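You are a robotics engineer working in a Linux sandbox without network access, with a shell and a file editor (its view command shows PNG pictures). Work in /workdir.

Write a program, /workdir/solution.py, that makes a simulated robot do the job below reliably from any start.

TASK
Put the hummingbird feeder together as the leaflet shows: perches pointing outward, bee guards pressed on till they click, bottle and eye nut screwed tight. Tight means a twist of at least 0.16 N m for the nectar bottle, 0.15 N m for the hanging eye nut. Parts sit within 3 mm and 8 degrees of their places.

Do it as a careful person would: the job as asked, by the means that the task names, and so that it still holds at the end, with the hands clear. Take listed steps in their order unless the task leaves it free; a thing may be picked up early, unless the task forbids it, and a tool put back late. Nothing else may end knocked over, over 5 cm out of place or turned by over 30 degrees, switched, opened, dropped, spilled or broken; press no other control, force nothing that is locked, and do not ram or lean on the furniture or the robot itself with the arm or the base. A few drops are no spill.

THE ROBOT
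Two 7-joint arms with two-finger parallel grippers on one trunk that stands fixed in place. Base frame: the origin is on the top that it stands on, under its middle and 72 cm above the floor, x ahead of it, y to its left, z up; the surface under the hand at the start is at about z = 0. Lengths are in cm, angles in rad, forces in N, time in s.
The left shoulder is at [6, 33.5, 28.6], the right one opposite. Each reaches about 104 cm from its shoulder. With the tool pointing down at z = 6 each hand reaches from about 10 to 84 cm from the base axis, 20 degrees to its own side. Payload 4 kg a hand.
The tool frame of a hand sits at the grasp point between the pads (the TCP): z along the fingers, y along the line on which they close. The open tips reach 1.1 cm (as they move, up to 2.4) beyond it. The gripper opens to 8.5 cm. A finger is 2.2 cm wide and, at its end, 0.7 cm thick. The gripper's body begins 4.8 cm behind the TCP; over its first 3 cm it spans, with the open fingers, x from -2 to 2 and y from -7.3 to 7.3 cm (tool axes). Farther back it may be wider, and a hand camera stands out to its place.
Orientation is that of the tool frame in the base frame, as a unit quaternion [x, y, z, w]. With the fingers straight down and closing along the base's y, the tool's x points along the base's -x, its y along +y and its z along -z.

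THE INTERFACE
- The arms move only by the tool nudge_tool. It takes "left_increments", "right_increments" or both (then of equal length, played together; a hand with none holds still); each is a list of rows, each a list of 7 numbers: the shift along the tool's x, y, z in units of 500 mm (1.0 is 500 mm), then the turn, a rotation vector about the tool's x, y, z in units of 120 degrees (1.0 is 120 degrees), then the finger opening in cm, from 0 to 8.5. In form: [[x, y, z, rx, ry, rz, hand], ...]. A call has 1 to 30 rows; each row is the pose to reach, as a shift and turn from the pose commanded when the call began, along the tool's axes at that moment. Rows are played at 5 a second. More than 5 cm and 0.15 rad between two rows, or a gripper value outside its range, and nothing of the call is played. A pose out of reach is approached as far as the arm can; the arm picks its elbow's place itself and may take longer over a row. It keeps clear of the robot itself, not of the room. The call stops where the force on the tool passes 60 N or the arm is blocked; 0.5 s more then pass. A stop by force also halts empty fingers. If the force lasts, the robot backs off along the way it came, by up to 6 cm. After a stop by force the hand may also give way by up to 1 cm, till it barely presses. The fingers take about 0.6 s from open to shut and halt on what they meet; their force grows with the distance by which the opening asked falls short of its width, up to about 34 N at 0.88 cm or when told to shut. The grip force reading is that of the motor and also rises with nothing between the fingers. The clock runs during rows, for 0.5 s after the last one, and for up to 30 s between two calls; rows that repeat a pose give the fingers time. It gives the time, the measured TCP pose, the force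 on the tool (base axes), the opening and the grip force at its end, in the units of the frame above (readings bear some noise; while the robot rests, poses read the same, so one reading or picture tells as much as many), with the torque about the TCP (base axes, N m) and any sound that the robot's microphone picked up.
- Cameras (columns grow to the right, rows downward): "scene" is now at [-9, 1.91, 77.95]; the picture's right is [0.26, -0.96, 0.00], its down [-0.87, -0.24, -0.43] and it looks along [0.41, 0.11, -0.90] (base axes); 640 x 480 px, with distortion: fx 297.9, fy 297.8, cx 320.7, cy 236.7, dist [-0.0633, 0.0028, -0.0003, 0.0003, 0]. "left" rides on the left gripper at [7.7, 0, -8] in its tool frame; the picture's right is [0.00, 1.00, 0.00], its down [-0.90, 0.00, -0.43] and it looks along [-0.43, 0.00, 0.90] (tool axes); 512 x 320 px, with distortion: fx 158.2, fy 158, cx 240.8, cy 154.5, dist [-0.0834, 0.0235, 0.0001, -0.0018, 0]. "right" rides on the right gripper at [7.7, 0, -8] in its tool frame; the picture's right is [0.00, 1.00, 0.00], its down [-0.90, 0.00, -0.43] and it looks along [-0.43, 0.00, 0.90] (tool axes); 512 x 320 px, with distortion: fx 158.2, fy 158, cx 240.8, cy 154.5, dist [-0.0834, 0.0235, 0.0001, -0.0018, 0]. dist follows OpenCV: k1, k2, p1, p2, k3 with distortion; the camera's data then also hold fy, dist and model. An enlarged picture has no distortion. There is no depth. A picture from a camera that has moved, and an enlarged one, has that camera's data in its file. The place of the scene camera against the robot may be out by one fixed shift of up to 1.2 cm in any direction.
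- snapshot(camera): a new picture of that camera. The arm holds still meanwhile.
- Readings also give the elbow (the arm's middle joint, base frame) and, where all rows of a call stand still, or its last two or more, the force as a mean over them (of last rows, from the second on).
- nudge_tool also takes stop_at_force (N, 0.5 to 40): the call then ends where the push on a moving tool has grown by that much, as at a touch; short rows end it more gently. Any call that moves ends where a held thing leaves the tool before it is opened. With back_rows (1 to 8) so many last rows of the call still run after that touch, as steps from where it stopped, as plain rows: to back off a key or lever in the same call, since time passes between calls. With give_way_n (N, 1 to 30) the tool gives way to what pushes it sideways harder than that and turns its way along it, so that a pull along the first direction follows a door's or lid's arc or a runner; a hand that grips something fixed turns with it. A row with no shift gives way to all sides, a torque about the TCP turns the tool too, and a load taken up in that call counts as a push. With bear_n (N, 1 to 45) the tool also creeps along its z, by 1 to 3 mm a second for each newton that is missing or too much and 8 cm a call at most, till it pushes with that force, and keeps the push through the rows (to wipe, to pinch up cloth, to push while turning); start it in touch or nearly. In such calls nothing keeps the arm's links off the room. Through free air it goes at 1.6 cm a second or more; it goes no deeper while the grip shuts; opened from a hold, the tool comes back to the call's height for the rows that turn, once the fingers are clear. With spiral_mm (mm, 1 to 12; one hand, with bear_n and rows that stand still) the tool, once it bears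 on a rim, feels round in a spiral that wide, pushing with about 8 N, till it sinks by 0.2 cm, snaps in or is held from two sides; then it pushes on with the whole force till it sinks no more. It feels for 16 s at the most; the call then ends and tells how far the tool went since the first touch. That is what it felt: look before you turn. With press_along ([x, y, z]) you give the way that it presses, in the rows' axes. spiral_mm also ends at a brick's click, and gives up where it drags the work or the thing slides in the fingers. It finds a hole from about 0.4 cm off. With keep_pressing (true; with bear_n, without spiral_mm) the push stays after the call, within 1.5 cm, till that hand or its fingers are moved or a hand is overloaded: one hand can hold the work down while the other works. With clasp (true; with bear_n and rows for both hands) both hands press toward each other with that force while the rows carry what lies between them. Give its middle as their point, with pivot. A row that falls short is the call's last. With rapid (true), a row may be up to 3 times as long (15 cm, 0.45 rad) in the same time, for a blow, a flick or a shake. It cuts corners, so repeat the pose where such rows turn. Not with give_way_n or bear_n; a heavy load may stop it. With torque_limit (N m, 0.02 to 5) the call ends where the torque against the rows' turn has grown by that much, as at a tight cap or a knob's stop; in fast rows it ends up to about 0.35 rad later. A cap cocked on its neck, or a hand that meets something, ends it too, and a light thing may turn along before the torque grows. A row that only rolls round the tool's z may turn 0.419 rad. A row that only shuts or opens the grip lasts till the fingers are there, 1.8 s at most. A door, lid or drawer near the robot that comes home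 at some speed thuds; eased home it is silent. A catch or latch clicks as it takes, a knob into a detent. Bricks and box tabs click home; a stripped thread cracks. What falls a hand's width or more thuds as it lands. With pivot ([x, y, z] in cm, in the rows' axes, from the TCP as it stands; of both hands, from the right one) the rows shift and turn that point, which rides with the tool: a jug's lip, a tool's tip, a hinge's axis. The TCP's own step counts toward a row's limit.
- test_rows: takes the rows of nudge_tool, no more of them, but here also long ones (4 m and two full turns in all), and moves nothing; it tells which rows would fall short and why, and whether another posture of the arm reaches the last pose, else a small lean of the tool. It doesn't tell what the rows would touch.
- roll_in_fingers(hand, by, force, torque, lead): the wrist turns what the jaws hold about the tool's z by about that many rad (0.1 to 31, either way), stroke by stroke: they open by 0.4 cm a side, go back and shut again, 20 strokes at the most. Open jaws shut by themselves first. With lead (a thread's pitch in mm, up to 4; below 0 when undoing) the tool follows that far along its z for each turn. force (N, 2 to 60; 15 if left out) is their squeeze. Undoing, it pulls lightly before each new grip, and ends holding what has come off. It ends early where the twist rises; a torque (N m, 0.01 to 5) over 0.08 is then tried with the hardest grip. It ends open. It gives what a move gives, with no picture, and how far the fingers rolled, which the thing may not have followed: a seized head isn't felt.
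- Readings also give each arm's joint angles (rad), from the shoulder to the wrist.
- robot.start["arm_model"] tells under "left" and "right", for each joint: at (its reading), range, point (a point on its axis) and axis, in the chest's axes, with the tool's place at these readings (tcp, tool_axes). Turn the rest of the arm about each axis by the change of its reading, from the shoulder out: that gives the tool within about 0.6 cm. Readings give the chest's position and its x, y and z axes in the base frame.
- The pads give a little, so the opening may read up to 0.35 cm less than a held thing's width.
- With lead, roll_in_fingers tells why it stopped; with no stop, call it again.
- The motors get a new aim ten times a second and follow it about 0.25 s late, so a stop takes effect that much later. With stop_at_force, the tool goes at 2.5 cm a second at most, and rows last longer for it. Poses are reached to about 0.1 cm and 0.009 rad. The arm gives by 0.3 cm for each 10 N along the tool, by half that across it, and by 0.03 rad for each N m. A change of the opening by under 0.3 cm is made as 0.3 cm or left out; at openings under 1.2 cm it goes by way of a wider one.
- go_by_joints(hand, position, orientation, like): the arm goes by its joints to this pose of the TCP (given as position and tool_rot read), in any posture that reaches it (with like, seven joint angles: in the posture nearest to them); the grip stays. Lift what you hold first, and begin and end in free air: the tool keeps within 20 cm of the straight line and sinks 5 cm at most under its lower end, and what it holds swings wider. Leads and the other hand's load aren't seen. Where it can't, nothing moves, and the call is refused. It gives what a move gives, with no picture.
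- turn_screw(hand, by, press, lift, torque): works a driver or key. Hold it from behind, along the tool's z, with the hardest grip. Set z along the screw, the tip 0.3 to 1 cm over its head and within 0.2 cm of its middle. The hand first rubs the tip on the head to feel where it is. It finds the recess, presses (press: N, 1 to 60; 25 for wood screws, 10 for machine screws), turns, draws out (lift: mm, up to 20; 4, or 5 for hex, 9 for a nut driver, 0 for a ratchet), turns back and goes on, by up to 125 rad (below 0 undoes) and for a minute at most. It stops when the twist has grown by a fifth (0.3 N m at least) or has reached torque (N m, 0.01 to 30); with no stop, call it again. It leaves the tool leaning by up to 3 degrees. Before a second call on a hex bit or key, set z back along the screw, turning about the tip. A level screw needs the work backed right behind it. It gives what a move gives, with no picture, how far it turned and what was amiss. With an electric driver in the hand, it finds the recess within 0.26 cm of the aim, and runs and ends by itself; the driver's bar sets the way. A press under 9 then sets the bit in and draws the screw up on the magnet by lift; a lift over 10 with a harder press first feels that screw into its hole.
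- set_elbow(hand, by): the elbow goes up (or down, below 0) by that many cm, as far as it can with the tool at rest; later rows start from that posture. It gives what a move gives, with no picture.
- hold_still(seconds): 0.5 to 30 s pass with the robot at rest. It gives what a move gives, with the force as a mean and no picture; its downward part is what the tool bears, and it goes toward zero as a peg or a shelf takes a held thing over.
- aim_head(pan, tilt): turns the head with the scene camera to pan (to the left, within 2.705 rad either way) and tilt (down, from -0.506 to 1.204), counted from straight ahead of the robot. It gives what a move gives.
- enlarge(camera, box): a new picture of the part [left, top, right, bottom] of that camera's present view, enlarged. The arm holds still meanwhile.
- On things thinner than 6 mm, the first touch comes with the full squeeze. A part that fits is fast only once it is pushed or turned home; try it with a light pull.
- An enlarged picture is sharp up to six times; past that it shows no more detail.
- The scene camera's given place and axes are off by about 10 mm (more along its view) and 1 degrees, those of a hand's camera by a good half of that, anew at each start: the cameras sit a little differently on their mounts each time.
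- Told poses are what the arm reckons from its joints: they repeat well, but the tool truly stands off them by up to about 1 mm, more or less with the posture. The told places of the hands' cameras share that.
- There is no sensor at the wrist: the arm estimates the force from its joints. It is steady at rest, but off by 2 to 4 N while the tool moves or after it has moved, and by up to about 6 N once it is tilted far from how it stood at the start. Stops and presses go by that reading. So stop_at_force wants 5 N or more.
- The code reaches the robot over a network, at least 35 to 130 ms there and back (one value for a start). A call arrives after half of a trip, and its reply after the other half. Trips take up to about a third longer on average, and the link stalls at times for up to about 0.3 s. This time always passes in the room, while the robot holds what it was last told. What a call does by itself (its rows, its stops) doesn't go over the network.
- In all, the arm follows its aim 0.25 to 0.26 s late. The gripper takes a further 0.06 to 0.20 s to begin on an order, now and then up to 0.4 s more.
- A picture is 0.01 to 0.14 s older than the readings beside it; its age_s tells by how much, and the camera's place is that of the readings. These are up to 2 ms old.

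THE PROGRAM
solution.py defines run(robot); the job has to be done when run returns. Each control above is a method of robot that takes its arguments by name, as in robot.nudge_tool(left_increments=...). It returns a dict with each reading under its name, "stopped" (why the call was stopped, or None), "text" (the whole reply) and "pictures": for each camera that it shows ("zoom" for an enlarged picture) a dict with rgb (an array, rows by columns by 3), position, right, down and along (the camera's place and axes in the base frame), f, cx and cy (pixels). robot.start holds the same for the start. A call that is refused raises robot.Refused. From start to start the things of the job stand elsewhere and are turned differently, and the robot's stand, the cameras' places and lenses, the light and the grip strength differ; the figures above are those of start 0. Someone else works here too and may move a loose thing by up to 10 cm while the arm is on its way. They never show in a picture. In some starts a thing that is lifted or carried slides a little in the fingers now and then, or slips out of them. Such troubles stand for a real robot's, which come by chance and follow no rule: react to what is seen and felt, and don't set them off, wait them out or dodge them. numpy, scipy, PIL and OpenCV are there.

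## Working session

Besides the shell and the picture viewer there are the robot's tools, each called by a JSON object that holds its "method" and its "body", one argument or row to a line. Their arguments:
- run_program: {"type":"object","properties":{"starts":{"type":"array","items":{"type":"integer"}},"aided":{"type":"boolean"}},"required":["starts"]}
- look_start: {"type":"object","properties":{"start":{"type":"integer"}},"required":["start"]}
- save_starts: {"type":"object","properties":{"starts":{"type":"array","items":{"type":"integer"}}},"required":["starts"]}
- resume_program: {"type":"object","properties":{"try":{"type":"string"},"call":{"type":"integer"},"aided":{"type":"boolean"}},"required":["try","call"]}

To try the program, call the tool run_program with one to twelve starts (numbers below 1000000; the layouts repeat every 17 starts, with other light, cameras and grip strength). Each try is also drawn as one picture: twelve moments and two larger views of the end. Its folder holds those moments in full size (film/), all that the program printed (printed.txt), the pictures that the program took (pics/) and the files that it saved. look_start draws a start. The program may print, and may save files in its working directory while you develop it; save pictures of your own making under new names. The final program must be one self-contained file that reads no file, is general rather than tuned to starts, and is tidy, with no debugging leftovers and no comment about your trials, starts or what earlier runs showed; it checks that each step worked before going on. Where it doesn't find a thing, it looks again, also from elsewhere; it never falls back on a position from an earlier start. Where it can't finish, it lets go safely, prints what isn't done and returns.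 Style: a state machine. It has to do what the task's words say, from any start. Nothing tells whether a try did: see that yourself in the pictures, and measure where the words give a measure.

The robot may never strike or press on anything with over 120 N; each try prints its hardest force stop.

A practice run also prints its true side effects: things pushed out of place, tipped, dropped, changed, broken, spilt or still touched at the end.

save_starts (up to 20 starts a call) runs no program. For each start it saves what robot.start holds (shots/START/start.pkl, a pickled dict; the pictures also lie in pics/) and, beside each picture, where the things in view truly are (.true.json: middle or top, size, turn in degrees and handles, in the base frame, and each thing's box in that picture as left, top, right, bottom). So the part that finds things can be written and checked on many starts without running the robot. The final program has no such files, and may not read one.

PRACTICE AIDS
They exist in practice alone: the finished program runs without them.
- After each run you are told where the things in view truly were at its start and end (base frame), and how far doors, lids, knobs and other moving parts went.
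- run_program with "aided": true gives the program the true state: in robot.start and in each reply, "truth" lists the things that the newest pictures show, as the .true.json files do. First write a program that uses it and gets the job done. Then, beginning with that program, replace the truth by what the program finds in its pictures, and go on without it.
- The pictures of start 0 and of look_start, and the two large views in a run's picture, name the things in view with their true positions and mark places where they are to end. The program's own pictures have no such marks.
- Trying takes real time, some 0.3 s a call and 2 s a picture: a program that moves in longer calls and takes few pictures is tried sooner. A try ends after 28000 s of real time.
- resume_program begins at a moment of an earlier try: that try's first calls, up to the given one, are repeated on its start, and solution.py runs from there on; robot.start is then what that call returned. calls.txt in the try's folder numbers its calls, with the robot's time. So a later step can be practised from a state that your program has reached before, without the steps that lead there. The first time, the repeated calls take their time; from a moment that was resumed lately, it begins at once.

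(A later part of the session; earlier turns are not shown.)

```bash
cd /workdir && wc -l src/*.py && cat src/a_frames.py src/b_solids.py
```

```text
   123 src/a_frames.py
   104 src/b_solids.py
   190 src/c_parts.py
   176 src/d_kin.py
   400 src/e_vision.py
   345 src/f_finding.py
   197 src/g_robot.py
   177 src/h_world.py
   341 src/i_plan.py
   620 src/j_job.py
  2673 total
"""Assembles the hummingbird feeder in the leaflet's order.

Lengths are in cm, angles in rad; poses are 4 x 4 matrices in the base frame.
"""
import collections
import contextlib
import copy
import functools
import itertools

import cv2
import numpy as np
from scipy.optimize import least_squares
from scipy.spatial import cKDTree
from scipy.spatial.distance import cdist
from scipy.spatial.transform import Rotation

PI = np.pi
DEG = PI / 180
X, Y, Z = np.eye(3)
HANDS = ("left", "right")


class Trouble(Exception):
    """A step did not work out; the state machine decides what comes next."""


# ---------------------------------------------------------------- frames

def frame(rot=None, pos=None):
    pose = np.eye(4)
    if rot is not None:
        pose[:3, :3] = rot
    if pos is not None:
        pose[:3, 3] = pos
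    return pose


def shift(x, y=None, z=None):
    return frame(pos=x if y is None else (x, y, z))


def turn(vector):
    return frame(Rotation.from_rotvec(vector).as_matrix())


def turn_about(vector, point):
    return shift(point) @ turn(vector) @ shift(-np.asarray(point))


def inverse(pose):
    return np.linalg.inv(pose)


def carry(pose, points):
    """Points given in the frame (or frames) `pose`, in the base frame."""
    return np.asarray(points, float) @ np.swapaxes(pose[..., :3, :3], -1, -2) + (
        pose[..., None, :3, 3] if pose.ndim > 2 else pose[:3, 3])


def norm(vector):
    return np.sqrt(np.einsum("...i,...i", vector, vector))


def unit(vector):
    vector = np.asarray(vector, float)
    return vector / np.maximum(norm(vector), 1e-12)[..., None]


def cross(a, b):
    a, b = np.asarray(a), np.asarray(b)
    return a[..., [1, 2, 0]] * b[..., [2, 0, 1]] - a[..., [2, 0, 1]] * b[..., [1, 2, 0]]


def rotvec(rot):
    return Rotation.from_matrix(rot).as_rotvec()


def gap(a, b):
    """Distance and angle between two poses."""
    return norm(a[:3, 3] - b[:3, 3]), norm(rotvec(a[:3, :3].T @ b[:3, :3]))


def angle(a, b):
    return np.arccos(np.clip(np.sum(unit(a) * unit(b), axis=-1), -1, 1))


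def wrap(value, period=2 * PI):
    return (value + period / 2) % period - period / 2


def swing(a, b):
    """The least rotation that takes direction a to direction b."""
    axis = cross(a, b)
    if norm(axis) < 1e-9:
        axis = cross(a, X if abs(unit(a)[0]) < 0.9 else Y)
    return turn(unit(axis) * angle(a, b))


def blend(a, b, share):
    """The pose that lies a share of the way from a to b."""
    rot = Rotation.from_rotvec(share * rotvec(a[:3, :3].T @ b[:3, :3])).as_matrix()
    return frame(a[:3, :3] @ rot, a[:3, 3] + share * (b[:3, 3] - a[:3, 3]))


def between(a, b, step, turn_step=0.12):
    """Evenly spaced poses after a, up to b."""
    length, twist = gap(a, b)
    count = int(max(1, np.ceil(length / step - 1e-6), np.ceil(twist / turn_step - 1e-6)))
    return [blend(a, b, (k + 1) / count) for k in range(count)]


def heading(pose):
    return np.arctan2(pose[1, 0], pose[0, 0])


def pointing(azimuth, lean=0.0):
    """Tool orientation with the fingers leaning from straight down toward the azimuth.

    For a positive lean the camera is underneath, for a negative one on top.
    """
    return turn(Z * azimuth) @ turn(Y * (PI - lean))


# ---------------------------------------------------------------- solids

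def skin(rings):
    """The closed mesh over rings of points, each counter-clockwise seen from the next."""
    rings = np.asarray(rings, float)
    count, around = rings.shape[:2]
    here = np.arange(count * around).reshape(count, around)
    beside = np.roll(here, -1, axis=1)
    quads = np.stack([here[:-1], beside[:-1], beside[1:], here[1:]], -1).reshape(-1, 4)
    return rings.reshape(-1, 3), np.vstack([quads[:, :3], quads[:, [0, 2, 3]]])


def lathe(profile, sides=24, scale=1.0):
    """A profile of (radius, height) turned about z, listed up the outside and down the inside."""
    phi = np.arange(sides) * 2 * PI / sides
    return skin([np.column_stack([r * scale * np.cos(phi), r * scale * np.sin(phi), np.full(sides, z)])
                 for r, z in profile])


def prism(outline, bottom, top, bevel=0.0):
    """A convex counter-clockwise outline drawn up along z."""
    outline = np.asarray(outline, float)
    middle = outline.mean(axis=0)
    inset = outline - bevel * np.sign(outline - middle)
    levels = [(0 * outline + middle, bottom), (inset, bottom), (outline, bottom + bevel),
              (outline, top - bevel), (inset, top), (0 * outline + middle, top)]
    return skin([np.column_stack([ring, np.full(len(ring), z)]) for ring, z in levels])


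def block(xs, ys, zs, bevel=0.0):
    (x0, x1), (y0, y1), b = xs, ys, bevel
    return prism([(x0 + b, y0), (x1 - b, y0), (x1, y0 + b), (x1, y1 - b),
                  (x1 - b, y1), (x0 + b, y1), (x0, y1 - b), (x0, y0 + b)], *zs, bevel)


def placed(pose, mesh):
    return carry(pose, mesh[0]), mesh[1]


def rod(start, end, radius, sides=12):
    """A capsule."""
    along = np.subtract(end, start)
    arc = np.linspace(0, PI / 2, 4)
    profile = [(radius * np.sin(a), -radius * np.cos(a)) for a in arc]
    profile += [(radius * np.cos(a), norm(along) + radius * np.sin(a)) for a in arc]
    return placed(shift(start) @ swing(Z, along), lathe(profile, sides))


def hoop(radius, wire, sides=16):
    arc = np.arange(13) * PI / 6
    return lathe(zip(radius + wire * np.cos(arc), wire * np.sin(arc)), sides)


def repeated(count, *meshes):
    return [placed(turn(Z * 2 * PI * k / count), mesh) for k in range(count) for mesh in meshes]


def thinned(points, spacing):
    cells = np.floor(points / spacing + 0.5).astype(np.int64) @ [1 << 40, 1 << 20, 1]
    return points[np.unique(cells, return_index=True)[1]]


class Solid:
    """A shape made of closed meshes, with the edges that a camera can see of it."""

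    def __init__(self, *meshes, spacing=0.3):
        points, faces, count = [], [], 0
        for corners, triangles in meshes:
            _, first, merged = np.unique(corners.round(5) + 0.0, axis=0, return_index=True, return_inverse=True)
            points.append(corners[first])
            faces.append(merged.ravel()[triangles] + count)
            count += len(first)
        self.points, faces = np.vstack(points), np.vstack(faces)
        a, b, c = self.points[faces].transpose(1, 0, 2)
        normals = cross(b - a, c - a)
        real = norm(normals) > 1e-8
        self.faces, self.normals = faces[real], unit(normals[real])
        ends = np.sort(self.faces[:, [0, 1, 1, 2, 2, 0]].reshape(-1, 2), axis=1)
        order = np.lexsort(ends.T)
        twin = np.flatnonzero((ends[order[1:]] == ends[order[:-1]]).all(axis=1))
        sides = np.column_stack([order[twin], order[twin + 1]]) // 3
        bend = angle(self.normals[sides[:, 0]], self.normals[sides[:, 1]])
        bent = bend > 1e-3
        self.edges, self.sides, self.sharp = ends[order[twin]][bent], sides[bent], bend[bent] > 40 * DEG
        self.low, self.high = self.points.min(axis=0), self.points.max(axis=0)
        self.middle = (self.low + self.high) / 2
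        self.radius = norm(self.points - self.middle).max()
        self.cloud = self.surface(spacing)

    def surface(self, spacing):
        """Points spread evenly over the faces."""
        corners = self.points[self.faces]
        steps = np.ceil(2 * norm(corners - np.roll(corners, 1, axis=1)).max(axis=1) / spacing).astype(int)
        cloud = []
        for count in np.unique(steps):
            i, j = np.triu_indices(count + 1)
            cloud.append((np.column_stack([i, j - i, count - j]) / count @ corners[steps == count]).reshape(-1, 3))
        return thinned(np.vstack(cloud), spacing)

    def facing(self, eye):
        """Which faces are turned toward a point given in the solid's frame."""
        return np.sum((eye - self.points[self.faces[:, 0]]) * self.normals, axis=1) > 0
```

```bash
cd /workdir && cat src/c_parts.py src/d_kin.py
```

```text
# ---------------------------------------------------------------- the things on the table

USUAL, RESTING, LEANING = range(3)


class Grip:
    """A way to pinch a part: the closing axis, the places that the pads should cover, and the width.

    Only an exact grip is good enough for putting the part on the feeder.
    """

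    def __init__(self, axis, places, width, exact=True):
        self.axis, self.places, self.width, self.exact = unit(axis), np.array(places, float), width, exact


def round_grips(width, heights, count=12, spread=0.0, off_centre=0.0):
    """Grips across the z axis, from evenly spaced sides."""
    return [Grip(turn(Z * a)[:3, 0], carry(turn(Z * a), [(off_centre * (-1) ** k, y, z) for z in heights
                                                       for y in {-spread, 0.0, spread}]), width)
            for k, a in enumerate(np.arange(count) * 2 * PI / count)]


class Kind:
    """A sort of thing. Its z axis points up when it is assembled.

    period: the turn about z that leaves it looking the same, 0 if any does.
    rests: the (tilt, spin) angles in degrees at which it lies on a table, the handiest first.
    leans: other tilts at which it may be found.
    drops: how far it may be tipped from its handiest rest and still fall back when it is let go.
    """

    def __init__(self, name, meshes, colour=None, count=1, period=2 * PI, rests=((0, 0),), leans=(),
                 drops=(), grips=(), inner=1.0, spacing=0.25):
        self.name, self.colour, self.count, self.period = name, colour, count, period
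        self.grips, self.inner = list(grips), inner
        self.solid = Solid(*meshes, spacing=spacing)
        self.tree = cKDTree(self.solid.cloud)
        self.spacing, self.paints = spacing, [(colour, self.solid)]
        self.girth = norm(self.solid.points[:, :2]).max()
        self.balls = np.pad(thinned(self.solid.cloud, self.solid.radius / 3.5), ((0, 0), (0, 1)), constant_values=0.1)
        self.twins = [turn(Z * a) for a in np.arange(0, 2 * PI - 0.01, period or PI / 6)]
        self.rests = [turn(Y * tilt * DEG) @ turn(Z * spin * DEG) for tilt, spin in rests]
        self.drops = [[turn(turn(Z * a)[:3, 1] * tip * DEG) @ self.rests[0] for a in np.arange(16 if tip else 1) * PI / 8]
                      for tip in drops]
        spins = np.arange(0, period, PI / 6) if period > PI / 2 else [0.0]
        tipped = [turn(Y * tilt * DEG) @ turn(Z * spin) for tilt in leans for spin in spins]
        self.attitudes, self.ranks = [], []
        for k, lie in enumerate(self.rests + tipped):
            span = max(period, 0.1) if abs(lie[2, 2]) > 0.999 else 2 * PI
            yaws = np.arange(0, span - 0.01, np.clip(0.8 / self.solid.radius, 4 * DEG, 15 * DEG))
            self.attitudes += [self.lowered(turn(Z * yaw) @ lie) for yaw in yaws]
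            self.ranks += [USUAL if k == 0 else RESTING if k < len(rests) else LEANING] * len(yaws)
        self.attitudes = np.array(self.attitudes)

    def lowered(self, pose, level=0.0):
        """The pose, moved up or down until the lowest point is at a level."""
        return shift(0, 0, level - carry(pose, self.solid.points)[:, 2].min()) @ pose

    def twin_near(self, pose, other):
        """Of the poses that look like the given one, the nearest to another."""
        rot = pose[:3, :3].T @ other[:3, :3]
        spin = np.arctan2(rot[1, 0] - rot[0, 1], rot[0, 0] + rot[1, 1])
        return pose @ turn(Z * (spin - wrap(spin, self.period) if self.period else spin))

    def at_rest(self, pose):
        """The nearest pose in which it would lie on the table, and how far it has to tip for that."""
        up = pose[2, :3]
        ups = [(rest @ twin)[2, :3] for rest in self.rests for twin in self.twins]
        if self.period < PI / 2:
            ups = [np.r_[unit(up[:2] + 1e-9) * norm(other[:2]), other[2]] for other in ups]
        nearest = min(ups, key=lambda other: angle(up, other))
        tip = rotvec(swing(pose[:3, :3] @ nearest, Z)[:3, :3])
        return self.lowered(turn_about(tip, carry(pose, self.solid.middle)) @ pose), norm(tip)


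def pipe(inner, outer, bottom, top, sides=24):
    return lathe([(inner, bottom), (outer, bottom), (outer, top), (inner, top), (inner, bottom)], sides)


def disc(radius, bottom, top, sides=24):
    return lathe([(0, bottom), (radius, bottom), (radius, top), (0, top)], sides)


def basin_meshes():
    dish = lathe([(0, 0), (7.02, 0), (7.02, 2.0), (6.62, 2.0), (6.62, 0.3), (1.6, 0.3), (1.6, 3.4),
                  (1.32, 3.4), (1.32, 1.0), (0, 1.0)], 48)
    tube = lathe([(0, 0.25), (0.37, 0.25), (0.37, 3.9), (0.3, 4.08), (0.17, 4.08), (0.17, 4.05), (0, 4.05)], 16)
    socket = lathe([(0, 0), (0.72, 0), (0.72, 1.8), (0.44, 1.8), (0.325, 1.65), (0.325, 0.4), (0, 0.4)],
                   4, np.sqrt(2))
    return [dish] + repeated(5, placed(shift(TUBE_CIRCLE, 0, 0), tube),
                             placed(shift(SOCKET_CIRCLE, 0, 0) @ turn(Z * PI / 4), socket))


def cover_meshes():
    plate = lathe([(1.9, 0), (7.2, 0), (7.2, 0.35), (2.3, 0.35), (2.3, 1.4), (1.9, 1.4), (1.9, 0)], 48)
    return [plate] + repeated(5, placed(shift(TUBE_CIRCLE, 0, 0), disc(0.485, 0.34, 0.355, 16)))


def flower_meshes():
    phi = np.arange(40) * PI / 20
    aside = wrap(phi, 2 * PI / 5) / (PI / 5)
    edge = 1.905 - 0.2 * aside ** 2 - 0.05 * aside ** 4
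    rings = [(0.7, 0.2), (edge, 0.37), (edge, 0.89), (0.7, 0.75), (0.7, 0.2)]
    petals = skin([np.column_stack([r * np.cos(phi), r * np.sin(phi), z + 0 * phi]) for r, z in rings])
    return [petals, lathe([(0.45, 0), (0.91, 0), (0.91, 0.9), (0.575, 0.9), (0.45, 0.77), (0.45, 0)])]


def guard_meshes():
    arc, around = np.linspace(0, PI, 9)[:, None], np.arange(10) * PI / 5
    out = 0.083 * np.cos(around)
    rib = skin(np.stack([(0.767 + out) * np.cos(arc), 0.083 * np.sin(around) + 0 * arc,
                         0.7 + (0.865 + out) * np.sin(arc)], -1))
    return [pipe(0.79, 0.856, 0, 0.7)] + [placed(turn(Z * k * PI / 4), rib) for k in range(4)]


def perch_meshes():
    return [block((-0.635, 0.635), (-0.635, 0.635), (0, 1.29), 0.08),
            block((-0.29, 0.29), (-0.29, 0.29), (-1.2, 0.1), 0.05),
            block((0, 3.4), (-0.24, 0.24), (0.36, 0.84), 0.07), rod((3.4, -1.5, 0.6), (3.4, 1.5, 0.6), 0.3)]


def perch_grips():
    face = [(x, 0, z) for x in (-0.35, 0.35) for z in (0.4, 0.9)]
    shaft = [(x, 0, 0.6) for x in (1.2, 1.85, 2.5)]
    ends = [(1.53, y, 0.6) for y in (-0.4, 0, 0.4)]
    return ([Grip(axis, face, 1.3) for axis in (Y, -Y)]
            + [Grip(axis, shaft, 0.5, exact=False) for axis in (Y, -Y, Z, -Z)]
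            + [Grip(axis, ends, 4.35, exact=False) for axis in (X, -X)])


def nut_meshes():
    return [lathe([(0, 0.9), (0.51, 0.9), (0.51, 0), (1.18, 0), (1.18, 1.11), (0, 1.11)]),
            placed(shift(0, 0, 2.6) @ turn(Y * PI / 2), hoop(1.2, 0.233))]


def nut_grips():
    eye = [(0, y, z) for y in (-0.8, 0.8) for z in (1.8, 2.6, 3.4)]
    return ([Grip(axis, eye, 0.47) for axis in (X, -X)]
            + [Grip(axis, [(0, 0, z) for z in (0.3, 0.55, 0.8)], 2.37, exact=False) for axis in (X, -X, Y, -Y)]
            + [Grip(axis, [(0, 0, z) for z in (2.3, 2.6, 2.9)], 2.87, exact=False) for axis in (Y, -Y)])


def bottle_meshes():
    body = lathe([(0, 0), (1.15, 0), (1.15, 1.39), (2.12, 1.39), (2.12, 1.79), (1.35, 1.79), (2.5, 3.57),
                  (2.745, 4.05), (2.745, 12.2), (2.65, 12.5), (2.33, 12.71), (2.33, 13.29), (0, 13.29)], 32)
    return [body] + [pipe(2.7, 2.76, 5.83 + 1.53 * k, 5.95 + 1.53 * k, 32) for k in range(4)]


def rack_meshes():
    posts = [block((-0.88, 0.88), (0.82, 2.58), (0.5, 2.6)), block((-0.8, 0.8), (-0.75, -0.25), (0.5, 2.95))]
    return [block((-15.45, 15.45), (-2.93, 2.93), (0, 1.1))] + [
        placed(shift(6.6 * k, 0, 0), post) for k in range(-2, 3) for post in posts]


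TUBE_CIRCLE, SOCKET_CIRCLE, FIFTH = 4.7, 8.15, 2 * PI / 5
STUD = disc(0.365, 13.25, 16.42, 16)
TUMBLED = np.arange(20, 180, 20)

BASIN = Kind("basin", basin_meshes(), "white", period=FIFTH)
COVER = Kind("cover", cover_meshes(), "red", period=FIFTH, leans=(10, 20), grips=round_grips(4.6, (0.8, 1.2), 20))
COVER.paints.append(("white", Solid(disc(1.9, 0, 1.4))))
FLOWER = Kind("flower", flower_meshes(), "white", 5, FIFTH, ((0, 0), (180, 0)), TUMBLED, (0, 30, 50, 62),
              round_grips(3.6, (0.65,), 10, 0.7, 0.09), spacing=0.15)
GUARD = Kind("bee guard", guard_meshes(), "gold", 5, PI / 4, ((0, 0), (90, 0), (117, 0)), (20, 40, 60, 140, 160, 180),
             (0, 12, 24), round_grips(1.7, (0.3, 0.5, 0.7), 16), inner=0.5, spacing=0.1)
PERCH = Kind("perch", perch_meshes(), "green", 5, rests=((23.5, 0), (174, 0), (88, 108), (88, -108)), leans=TUMBLED,
             drops=(0, 15, 28, 45), grips=perch_grips(), inner=0.3, spacing=0.15)
BOTTLE = Kind("bottle", bottle_meshes() + [STUD], "red", period=0, rests=((90, 0), (0, 0)), leans=(70, 80, 100, 110),
              grips=round_grips(5.55, (10.2, 10.8, 11.4)) + round_grips(5.55, (7.4, 8.0, 8.6)), spacing=0.35)
BOTTLE.paints += [("gold", Solid(STUD)), ("white", BOTTLE.solid)]
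MOAT = Kind("ant moat", [lathe([(0.45, 0), (2.25, 0), (2.66, 2.15), (2.38, 2.15), (2.0, 0.3), (0.9, 0.3), (0.9, 2.0),
                                (0.57, 2.0), (0.45, 1.85), (0.45, 0)], 32)],
            "green", period=0, rests=((0, 0), (180, 0)), leans=TUMBLED, drops=(0, 25, 45, 57),
            grips=round_grips(5.3, (1.5, 1.8, 2.1)))
MOAT.paints.append(("white", MOAT.solid))
NUT = Kind("eye nut", nut_meshes(), "gold", period=PI, rests=((0, 0), (109, 0)), leans=TUMBLED, drops=(0, 12, 24),
           grips=nut_grips(), spacing=0.15)
RACK = Kind("rack", rack_meshes(), "wood", inner=0.5, spacing=0.35)
STAND = Kind("stand", [block((-3.55, 3.55), (-3.55, 3.55), (0, 1.1)), pipe(1.3, 2.4, 0.5, 2.75)], "wood",
             period=PI / 2, inner=0.5, spacing=0.3)
SHEET = turn(Y * PI / 6)
LEAFLET = Kind("leaflet", [placed(SHEET, block((0, 0.3), (-21.2, 21.2), (0, 30.3))),
                           block((0, 18.8), (-21.2, 21.2), (0, 0.2))], inner=0.0, spacing=1.0)
LEAFLET.paints = [(colour, LEAFLET.solid) for colour in ("red", "green", "gold", "wood", "white")]
TABLE_SIZE = np.array([123.5, 86.0])
TABLE = Kind("table", [block(*np.outer(TABLE_SIZE, [-0.5, 0.5]), (-0.05, 0))], period=PI, inner=0.0, spacing=10)
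PARTS = (COVER, FLOWER, GUARD, PERCH, BOTTLE, MOAT, NUT)
DECKS = {COVER: 0.35, RACK: 1.1, STAND: 1.1}
BY_SIZE = (COVER, BOTTLE, RACK, STAND, MOAT, FLOWER, PERCH, NUT, GUARD)

# ---------------------------------------------------------------- kinematics

class Chain:
    """Forward and inverse kinematics of one arm, for many postures at once."""

    def __init__(self, model, chest):
        self.point = carry(chest, model["point"])
        self.axis = unit(np.array(model["axis"]) @ chest[:3, :3].T)
        axes = Rotation.from_matrix(np.array(model["tool_axes"]).T).as_matrix()
        self.tool = chest @ frame(axes, model["tcp"])
        self.tool, self.point, self.axis = self.forward(-np.array(model["at"]))
        self.low, self.high = np.array(model["range"]).T
        self.high[3] -= 0.07
        self.shoulder = self.point[1]
        self.upper, self.fore = np.diff(self.point[[1, 3, 5], 2])
        self.hand = self.tool[2, 3] - self.point[5, 2]
        self.sense = np.sign(self.axis.sum(axis=1))

    def forward(self, q):
        """Tool pose, joint points and joint axes."""
        q = np.asarray(q, float)
        rot = np.broadcast_to(np.eye(3), q.shape[:-1] + (3, 3))
        pos = np.zeros(q.shape[:-1] + (3,))
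        points, axes = [], []
        for k in range(7):
            skew = cross(np.eye(3), self.axis[k])
            value = q[..., k, None, None]
            points.append(rot @ self.point[k] + pos)
            axes.append(rot @ self.axis[k])
            rot = rot @ (np.eye(3) + np.sin(value) * skew + (1 - np.cos(value)) * (skew @ skew))
            pos = points[-1] - rot @ self.point[k]
        tool = np.zeros(q.shape[:-1] + (4, 4))
        tool[..., :3, :3] = rot @ self.tool[:3, :3]
        tool[..., :3, 3] = rot @ self.tool[:3, 3] + pos
        tool[..., 3, 3] = 1
        return tool, np.stack(points, -2), np.stack(axes, -2)

    def settle(self, q, target, rounds=3):
        """Least-motion steps toward the target, as the arm takes them; also the miss."""
        for last in [False] * rounds + [True]:
            tool, points, axes = self.forward(q)
            twist = 0.5 * sum(cross(tool[..., :3, k], target[..., :3, k]) for k in range(3))
            error = np.concatenate([(target[..., :3, 3] - tool[..., :3, 3]) / 100, twist], -1)
            if last:
                return q, 100 * norm(error[..., :3]) + 20 * norm(twist)
            jac = np.concatenate([cross(axes, tool[..., None, :3, 3] - points) / 100, axes], -1)
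            square = np.swapaxes(jac, -1, -2) @ jac + 1e-5 * np.eye(6)
            q = q + np.clip((jac @ np.linalg.solve(square, error[..., None]))[..., 0], -0.4, 0.4)

    def slack(self, q):
        """How far the nearest joint is from its end."""
        return np.minimum(q - self.low, self.high - q).min(axis=-1)

    def within_reach(self, wrists):
        distance = norm(wrists - self.shoulder)
        return (distance > 25) & (distance < self.upper + self.fore - 0.15)

    def postures(self, targets, swivels=(0.0, 0.45, -0.45, 0.9, -0.9)):
        """Elbow-up postures that reach the targets: the target's index and the joint angles."""
        targets = np.asarray(targets)
        wrist = (targets[:, :3, 3] - self.hand * targets[:, :3, 2] - self.shoulder)[:, None]
        cosine = (norm(wrist) ** 2 - self.upper ** 2 - self.fore ** 2) / (2 * self.upper * self.fore)
        q = np.zeros((len(targets), len(swivels), 7))
        q[..., 2] = swivels
        q[..., 3] = np.arccos(np.clip(cosine, -1, 0.995))
        out = self.fore * np.sin(q[..., 3])
        ahead, aside = out * np.cos(q[..., 2]), out * np.sin(q[..., 2])
        up = self.upper + self.fore * np.cos(q[..., 3])
        rise = np.clip(wrist[..., 2] / np.hypot(ahead, up), -1, 1)
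        q[..., 1] = np.arccos(rise) - np.arctan2(ahead, up)
        reach = ahead * np.cos(q[..., 1]) + up * np.sin(q[..., 1])
        q[..., 0] = wrap(np.arctan2(wrist[..., 1], wrist[..., 0]) - np.arctan2(aside, reach))
        index = np.repeat(np.arange(len(targets)), len(swivels))
        near = cosine[index, 0] < 1.02
        q, index = q.reshape(-1, 7)[near], index[near]
        if not len(q):
            return index, q
        bare = self.forward(q * self.sense)[0][:, :3, :3] @ self.tool[:3, :3].T
        rest = np.swapaxes(bare, 1, 2) @ targets[index, :3, :3] @ self.tool[:3, :3].T
        q[:, 4] = np.arctan2(rest[:, 1, 2], rest[:, 0, 2])
        q[:, 5] = np.arccos(np.clip(rest[:, 2, 2], -1, 1))
        q[:, 6] = np.arctan2(rest[:, 2, 1], -rest[:, 2, 0])
        flipped = wrap(q * [1, 1, 1, 1, 1, -1, 1] + [0, 0, 0, 0, PI, 0, PI])
        q, index = np.vstack([q, flipped]) * self.sense, np.tile(index, 2)
        natural = (self.slack(q) > -0.05) & (np.abs(q[:, 4]) < 2.3)
        q, index = q[natural], index[natural]
        q, miss = self.settle(q, targets[index], 4)
        good = (miss < 0.05) & (self.slack(q) > 0.04)
        return index[good], q[good]

    def follow(self, q, poses):
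        """The postures that the arm passes along a list of poses, and whether it manages."""
        path, good = [], True
        for pose in poses:
            after, miss = self.settle(q, pose)
            good = good & (miss < 0.1) & (self.slack(after) > 0.03)
            good = good & (np.abs(after - q).max(axis=-1) < 0.45)
            q = after
            path.append(q)
        return np.array(path), good



# ---------------------------------------------------------------- the robot's body, as balls (x, y, z, radius)

OPEN = 8.5


def tip_reach(opening):
    """How far the finger tips stand beyond the tool point."""
    return np.sqrt(5.715 ** 2 - (opening / 2 - 0.55) ** 2) - 3.27


def beads(start, end, radius, count):
    return [(*point, radius) for point in np.linspace(start, end, count)]


def finger_balls(opening):
    """Both fingers' last 4 cm, in the tool frame."""
    y, z = opening / 2, tip_reach(opening)
    one = [ball for back in (0.36, 0.9, 1.45) for ball in beads((-0.77, y + 0.36, z - back), (0.77, y + 0.36, z - back), 0.41, 4)]
    one += [(x, y + 0.65, z - back, 0.72) for x in (-0.55, 0.55) for back in (2.2, 3.0)]
    return np.vstack([one, np.multiply(one, (1, -1, 1, 1))])


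@functools.lru_cache(None)
def hand_balls(opening):
    """The hand with its fingers and cameras, in the tool frame."""
    y, z, shut = opening / 2, tip_reach(opening), 1 - opening / OPEN
    knuckle, elbow = np.array([0, y + 2.4, z - 5.2]), np.array([0, 6.2 - 0.7 * shut, -8.7 + 2.3 * shut])
    one = [(x, y + 1.0, z - 4.2, 1.1) for x in (-0.95, 0.95)] + beads(knuckle, elbow, 1.45, 3)
    one += [(x, y / 2 + 1.1, z / 2 - 6.1, 1.4) for x in (-0.95, 0.95)] + [(0, 1.6, -8.9, 3.3)]
    one += [(-4.0, 1.0, -10.8, 2.2), (-4.0, 1.0, -13.8, 2.2), (5.9, 3.2, -15.8, 2.5)]
    middle = [(0, 0, -11.6, 4.6), (0, 0, -15.5, 4.6), (5.9, 0, -15.8, 2.5), (5.3, 0, -10.8, 1.6), (8.4, 0, -9.6, 2.5)]
    return np.vstack([finger_balls(opening), one, np.multiply(one, (1, -1, 1, 1)), middle])


@functools.lru_cache(None)
def hand_screens(opening):
    """Solids that stand for the hand where its own camera sees it, in the tool frame."""
    y, z = opening / 2, tip_reach(opening)
    sideways = frame(np.column_stack([Y, Z, X]))
    links = [([(y + 0.75, z - 0.9), (y + 0.3, z - 0.9), (y + 0.3, z - 4.6), (y + 1.45, z - 4.6), (y + 1.4, z - 2.0)], 1.15),
             ([(y + 1.4, z - 3.5), (y, z - 3.8), (0.6 * y, -8), (7.4, -8), (y + 3.2, z - 4.7)], 1.2),
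             ([(y + 1.4, z - 3.9), (y, z - 3.9), (0.6, -7.8), (2.1, -7.8)], 2.0)]
    meshes = [block((-1.13, 1.13), (y - 0.03, y + 0.75), (z - 3.8, z + 0.03))]
    meshes += [placed(sideways, prism(outline, -half, half)) for outline, half in links]
    meshes += [placed(turn(Z * PI), mesh) for mesh in meshes] + [block((-3.2, 3.2), (-2.5, 2.5), (-8, -6.2))]
    return [Solid(mesh, spacing=20) for mesh in meshes]


def moved_balls(poses, balls):
    centres = carry(poses, balls[:, :3])
    return np.concatenate([centres, np.broadcast_to(balls[:, 3:], (*centres.shape[:-1], 1))], -1)


def link_balls(points):
    """The upper arm, the forearm and the wrist, from the joint points."""
    shoulder, elbow, wrist, flange = (points[..., k, None, :] for k in (1, 3, 5, 6))
    links = [(shoulder, elbow, np.linspace(0.2, 1, 7), 6.6), (elbow, wrist, np.linspace(0.2, 1, 6), 5.4),
             (wrist, flange, np.array([0.5, 1.0]), 4.6)]
    return np.concatenate([np.concatenate([start + (end - start) * shares[:, None],
                                           np.full((*points.shape[:-2], len(shares), 1), radius)], -1)
                           for start, end, shares, radius in links], -2)


def column_balls(chain):
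    """An arm's fixed foot and its shoulder."""
    x, y, z = chain.shoulder
    return np.array(beads((x, y, 0), (x, y, 18), 4.85, 10) + beads((x - 3.5, y, 1), (x - 3.5, y, 7), 3.0, 3)
                    + [(x, y, z - 5, 5.8), (x, y, z + 1, 6.4)])


MAST = np.array([(0, 0, 0.5, 5.3), (0, 0, 3.5, 5.3), (0, 0, 7, 4.8), (-8, 0, 10, 4.0), (-12, 0, 78, 9.0)]
                + beads((-5, 0, 10.5), (4.8, 0, 10.5), 3.4, 5) + beads((0, 0, 12), (-16.5, 0, 76), 2.6, 24))
```

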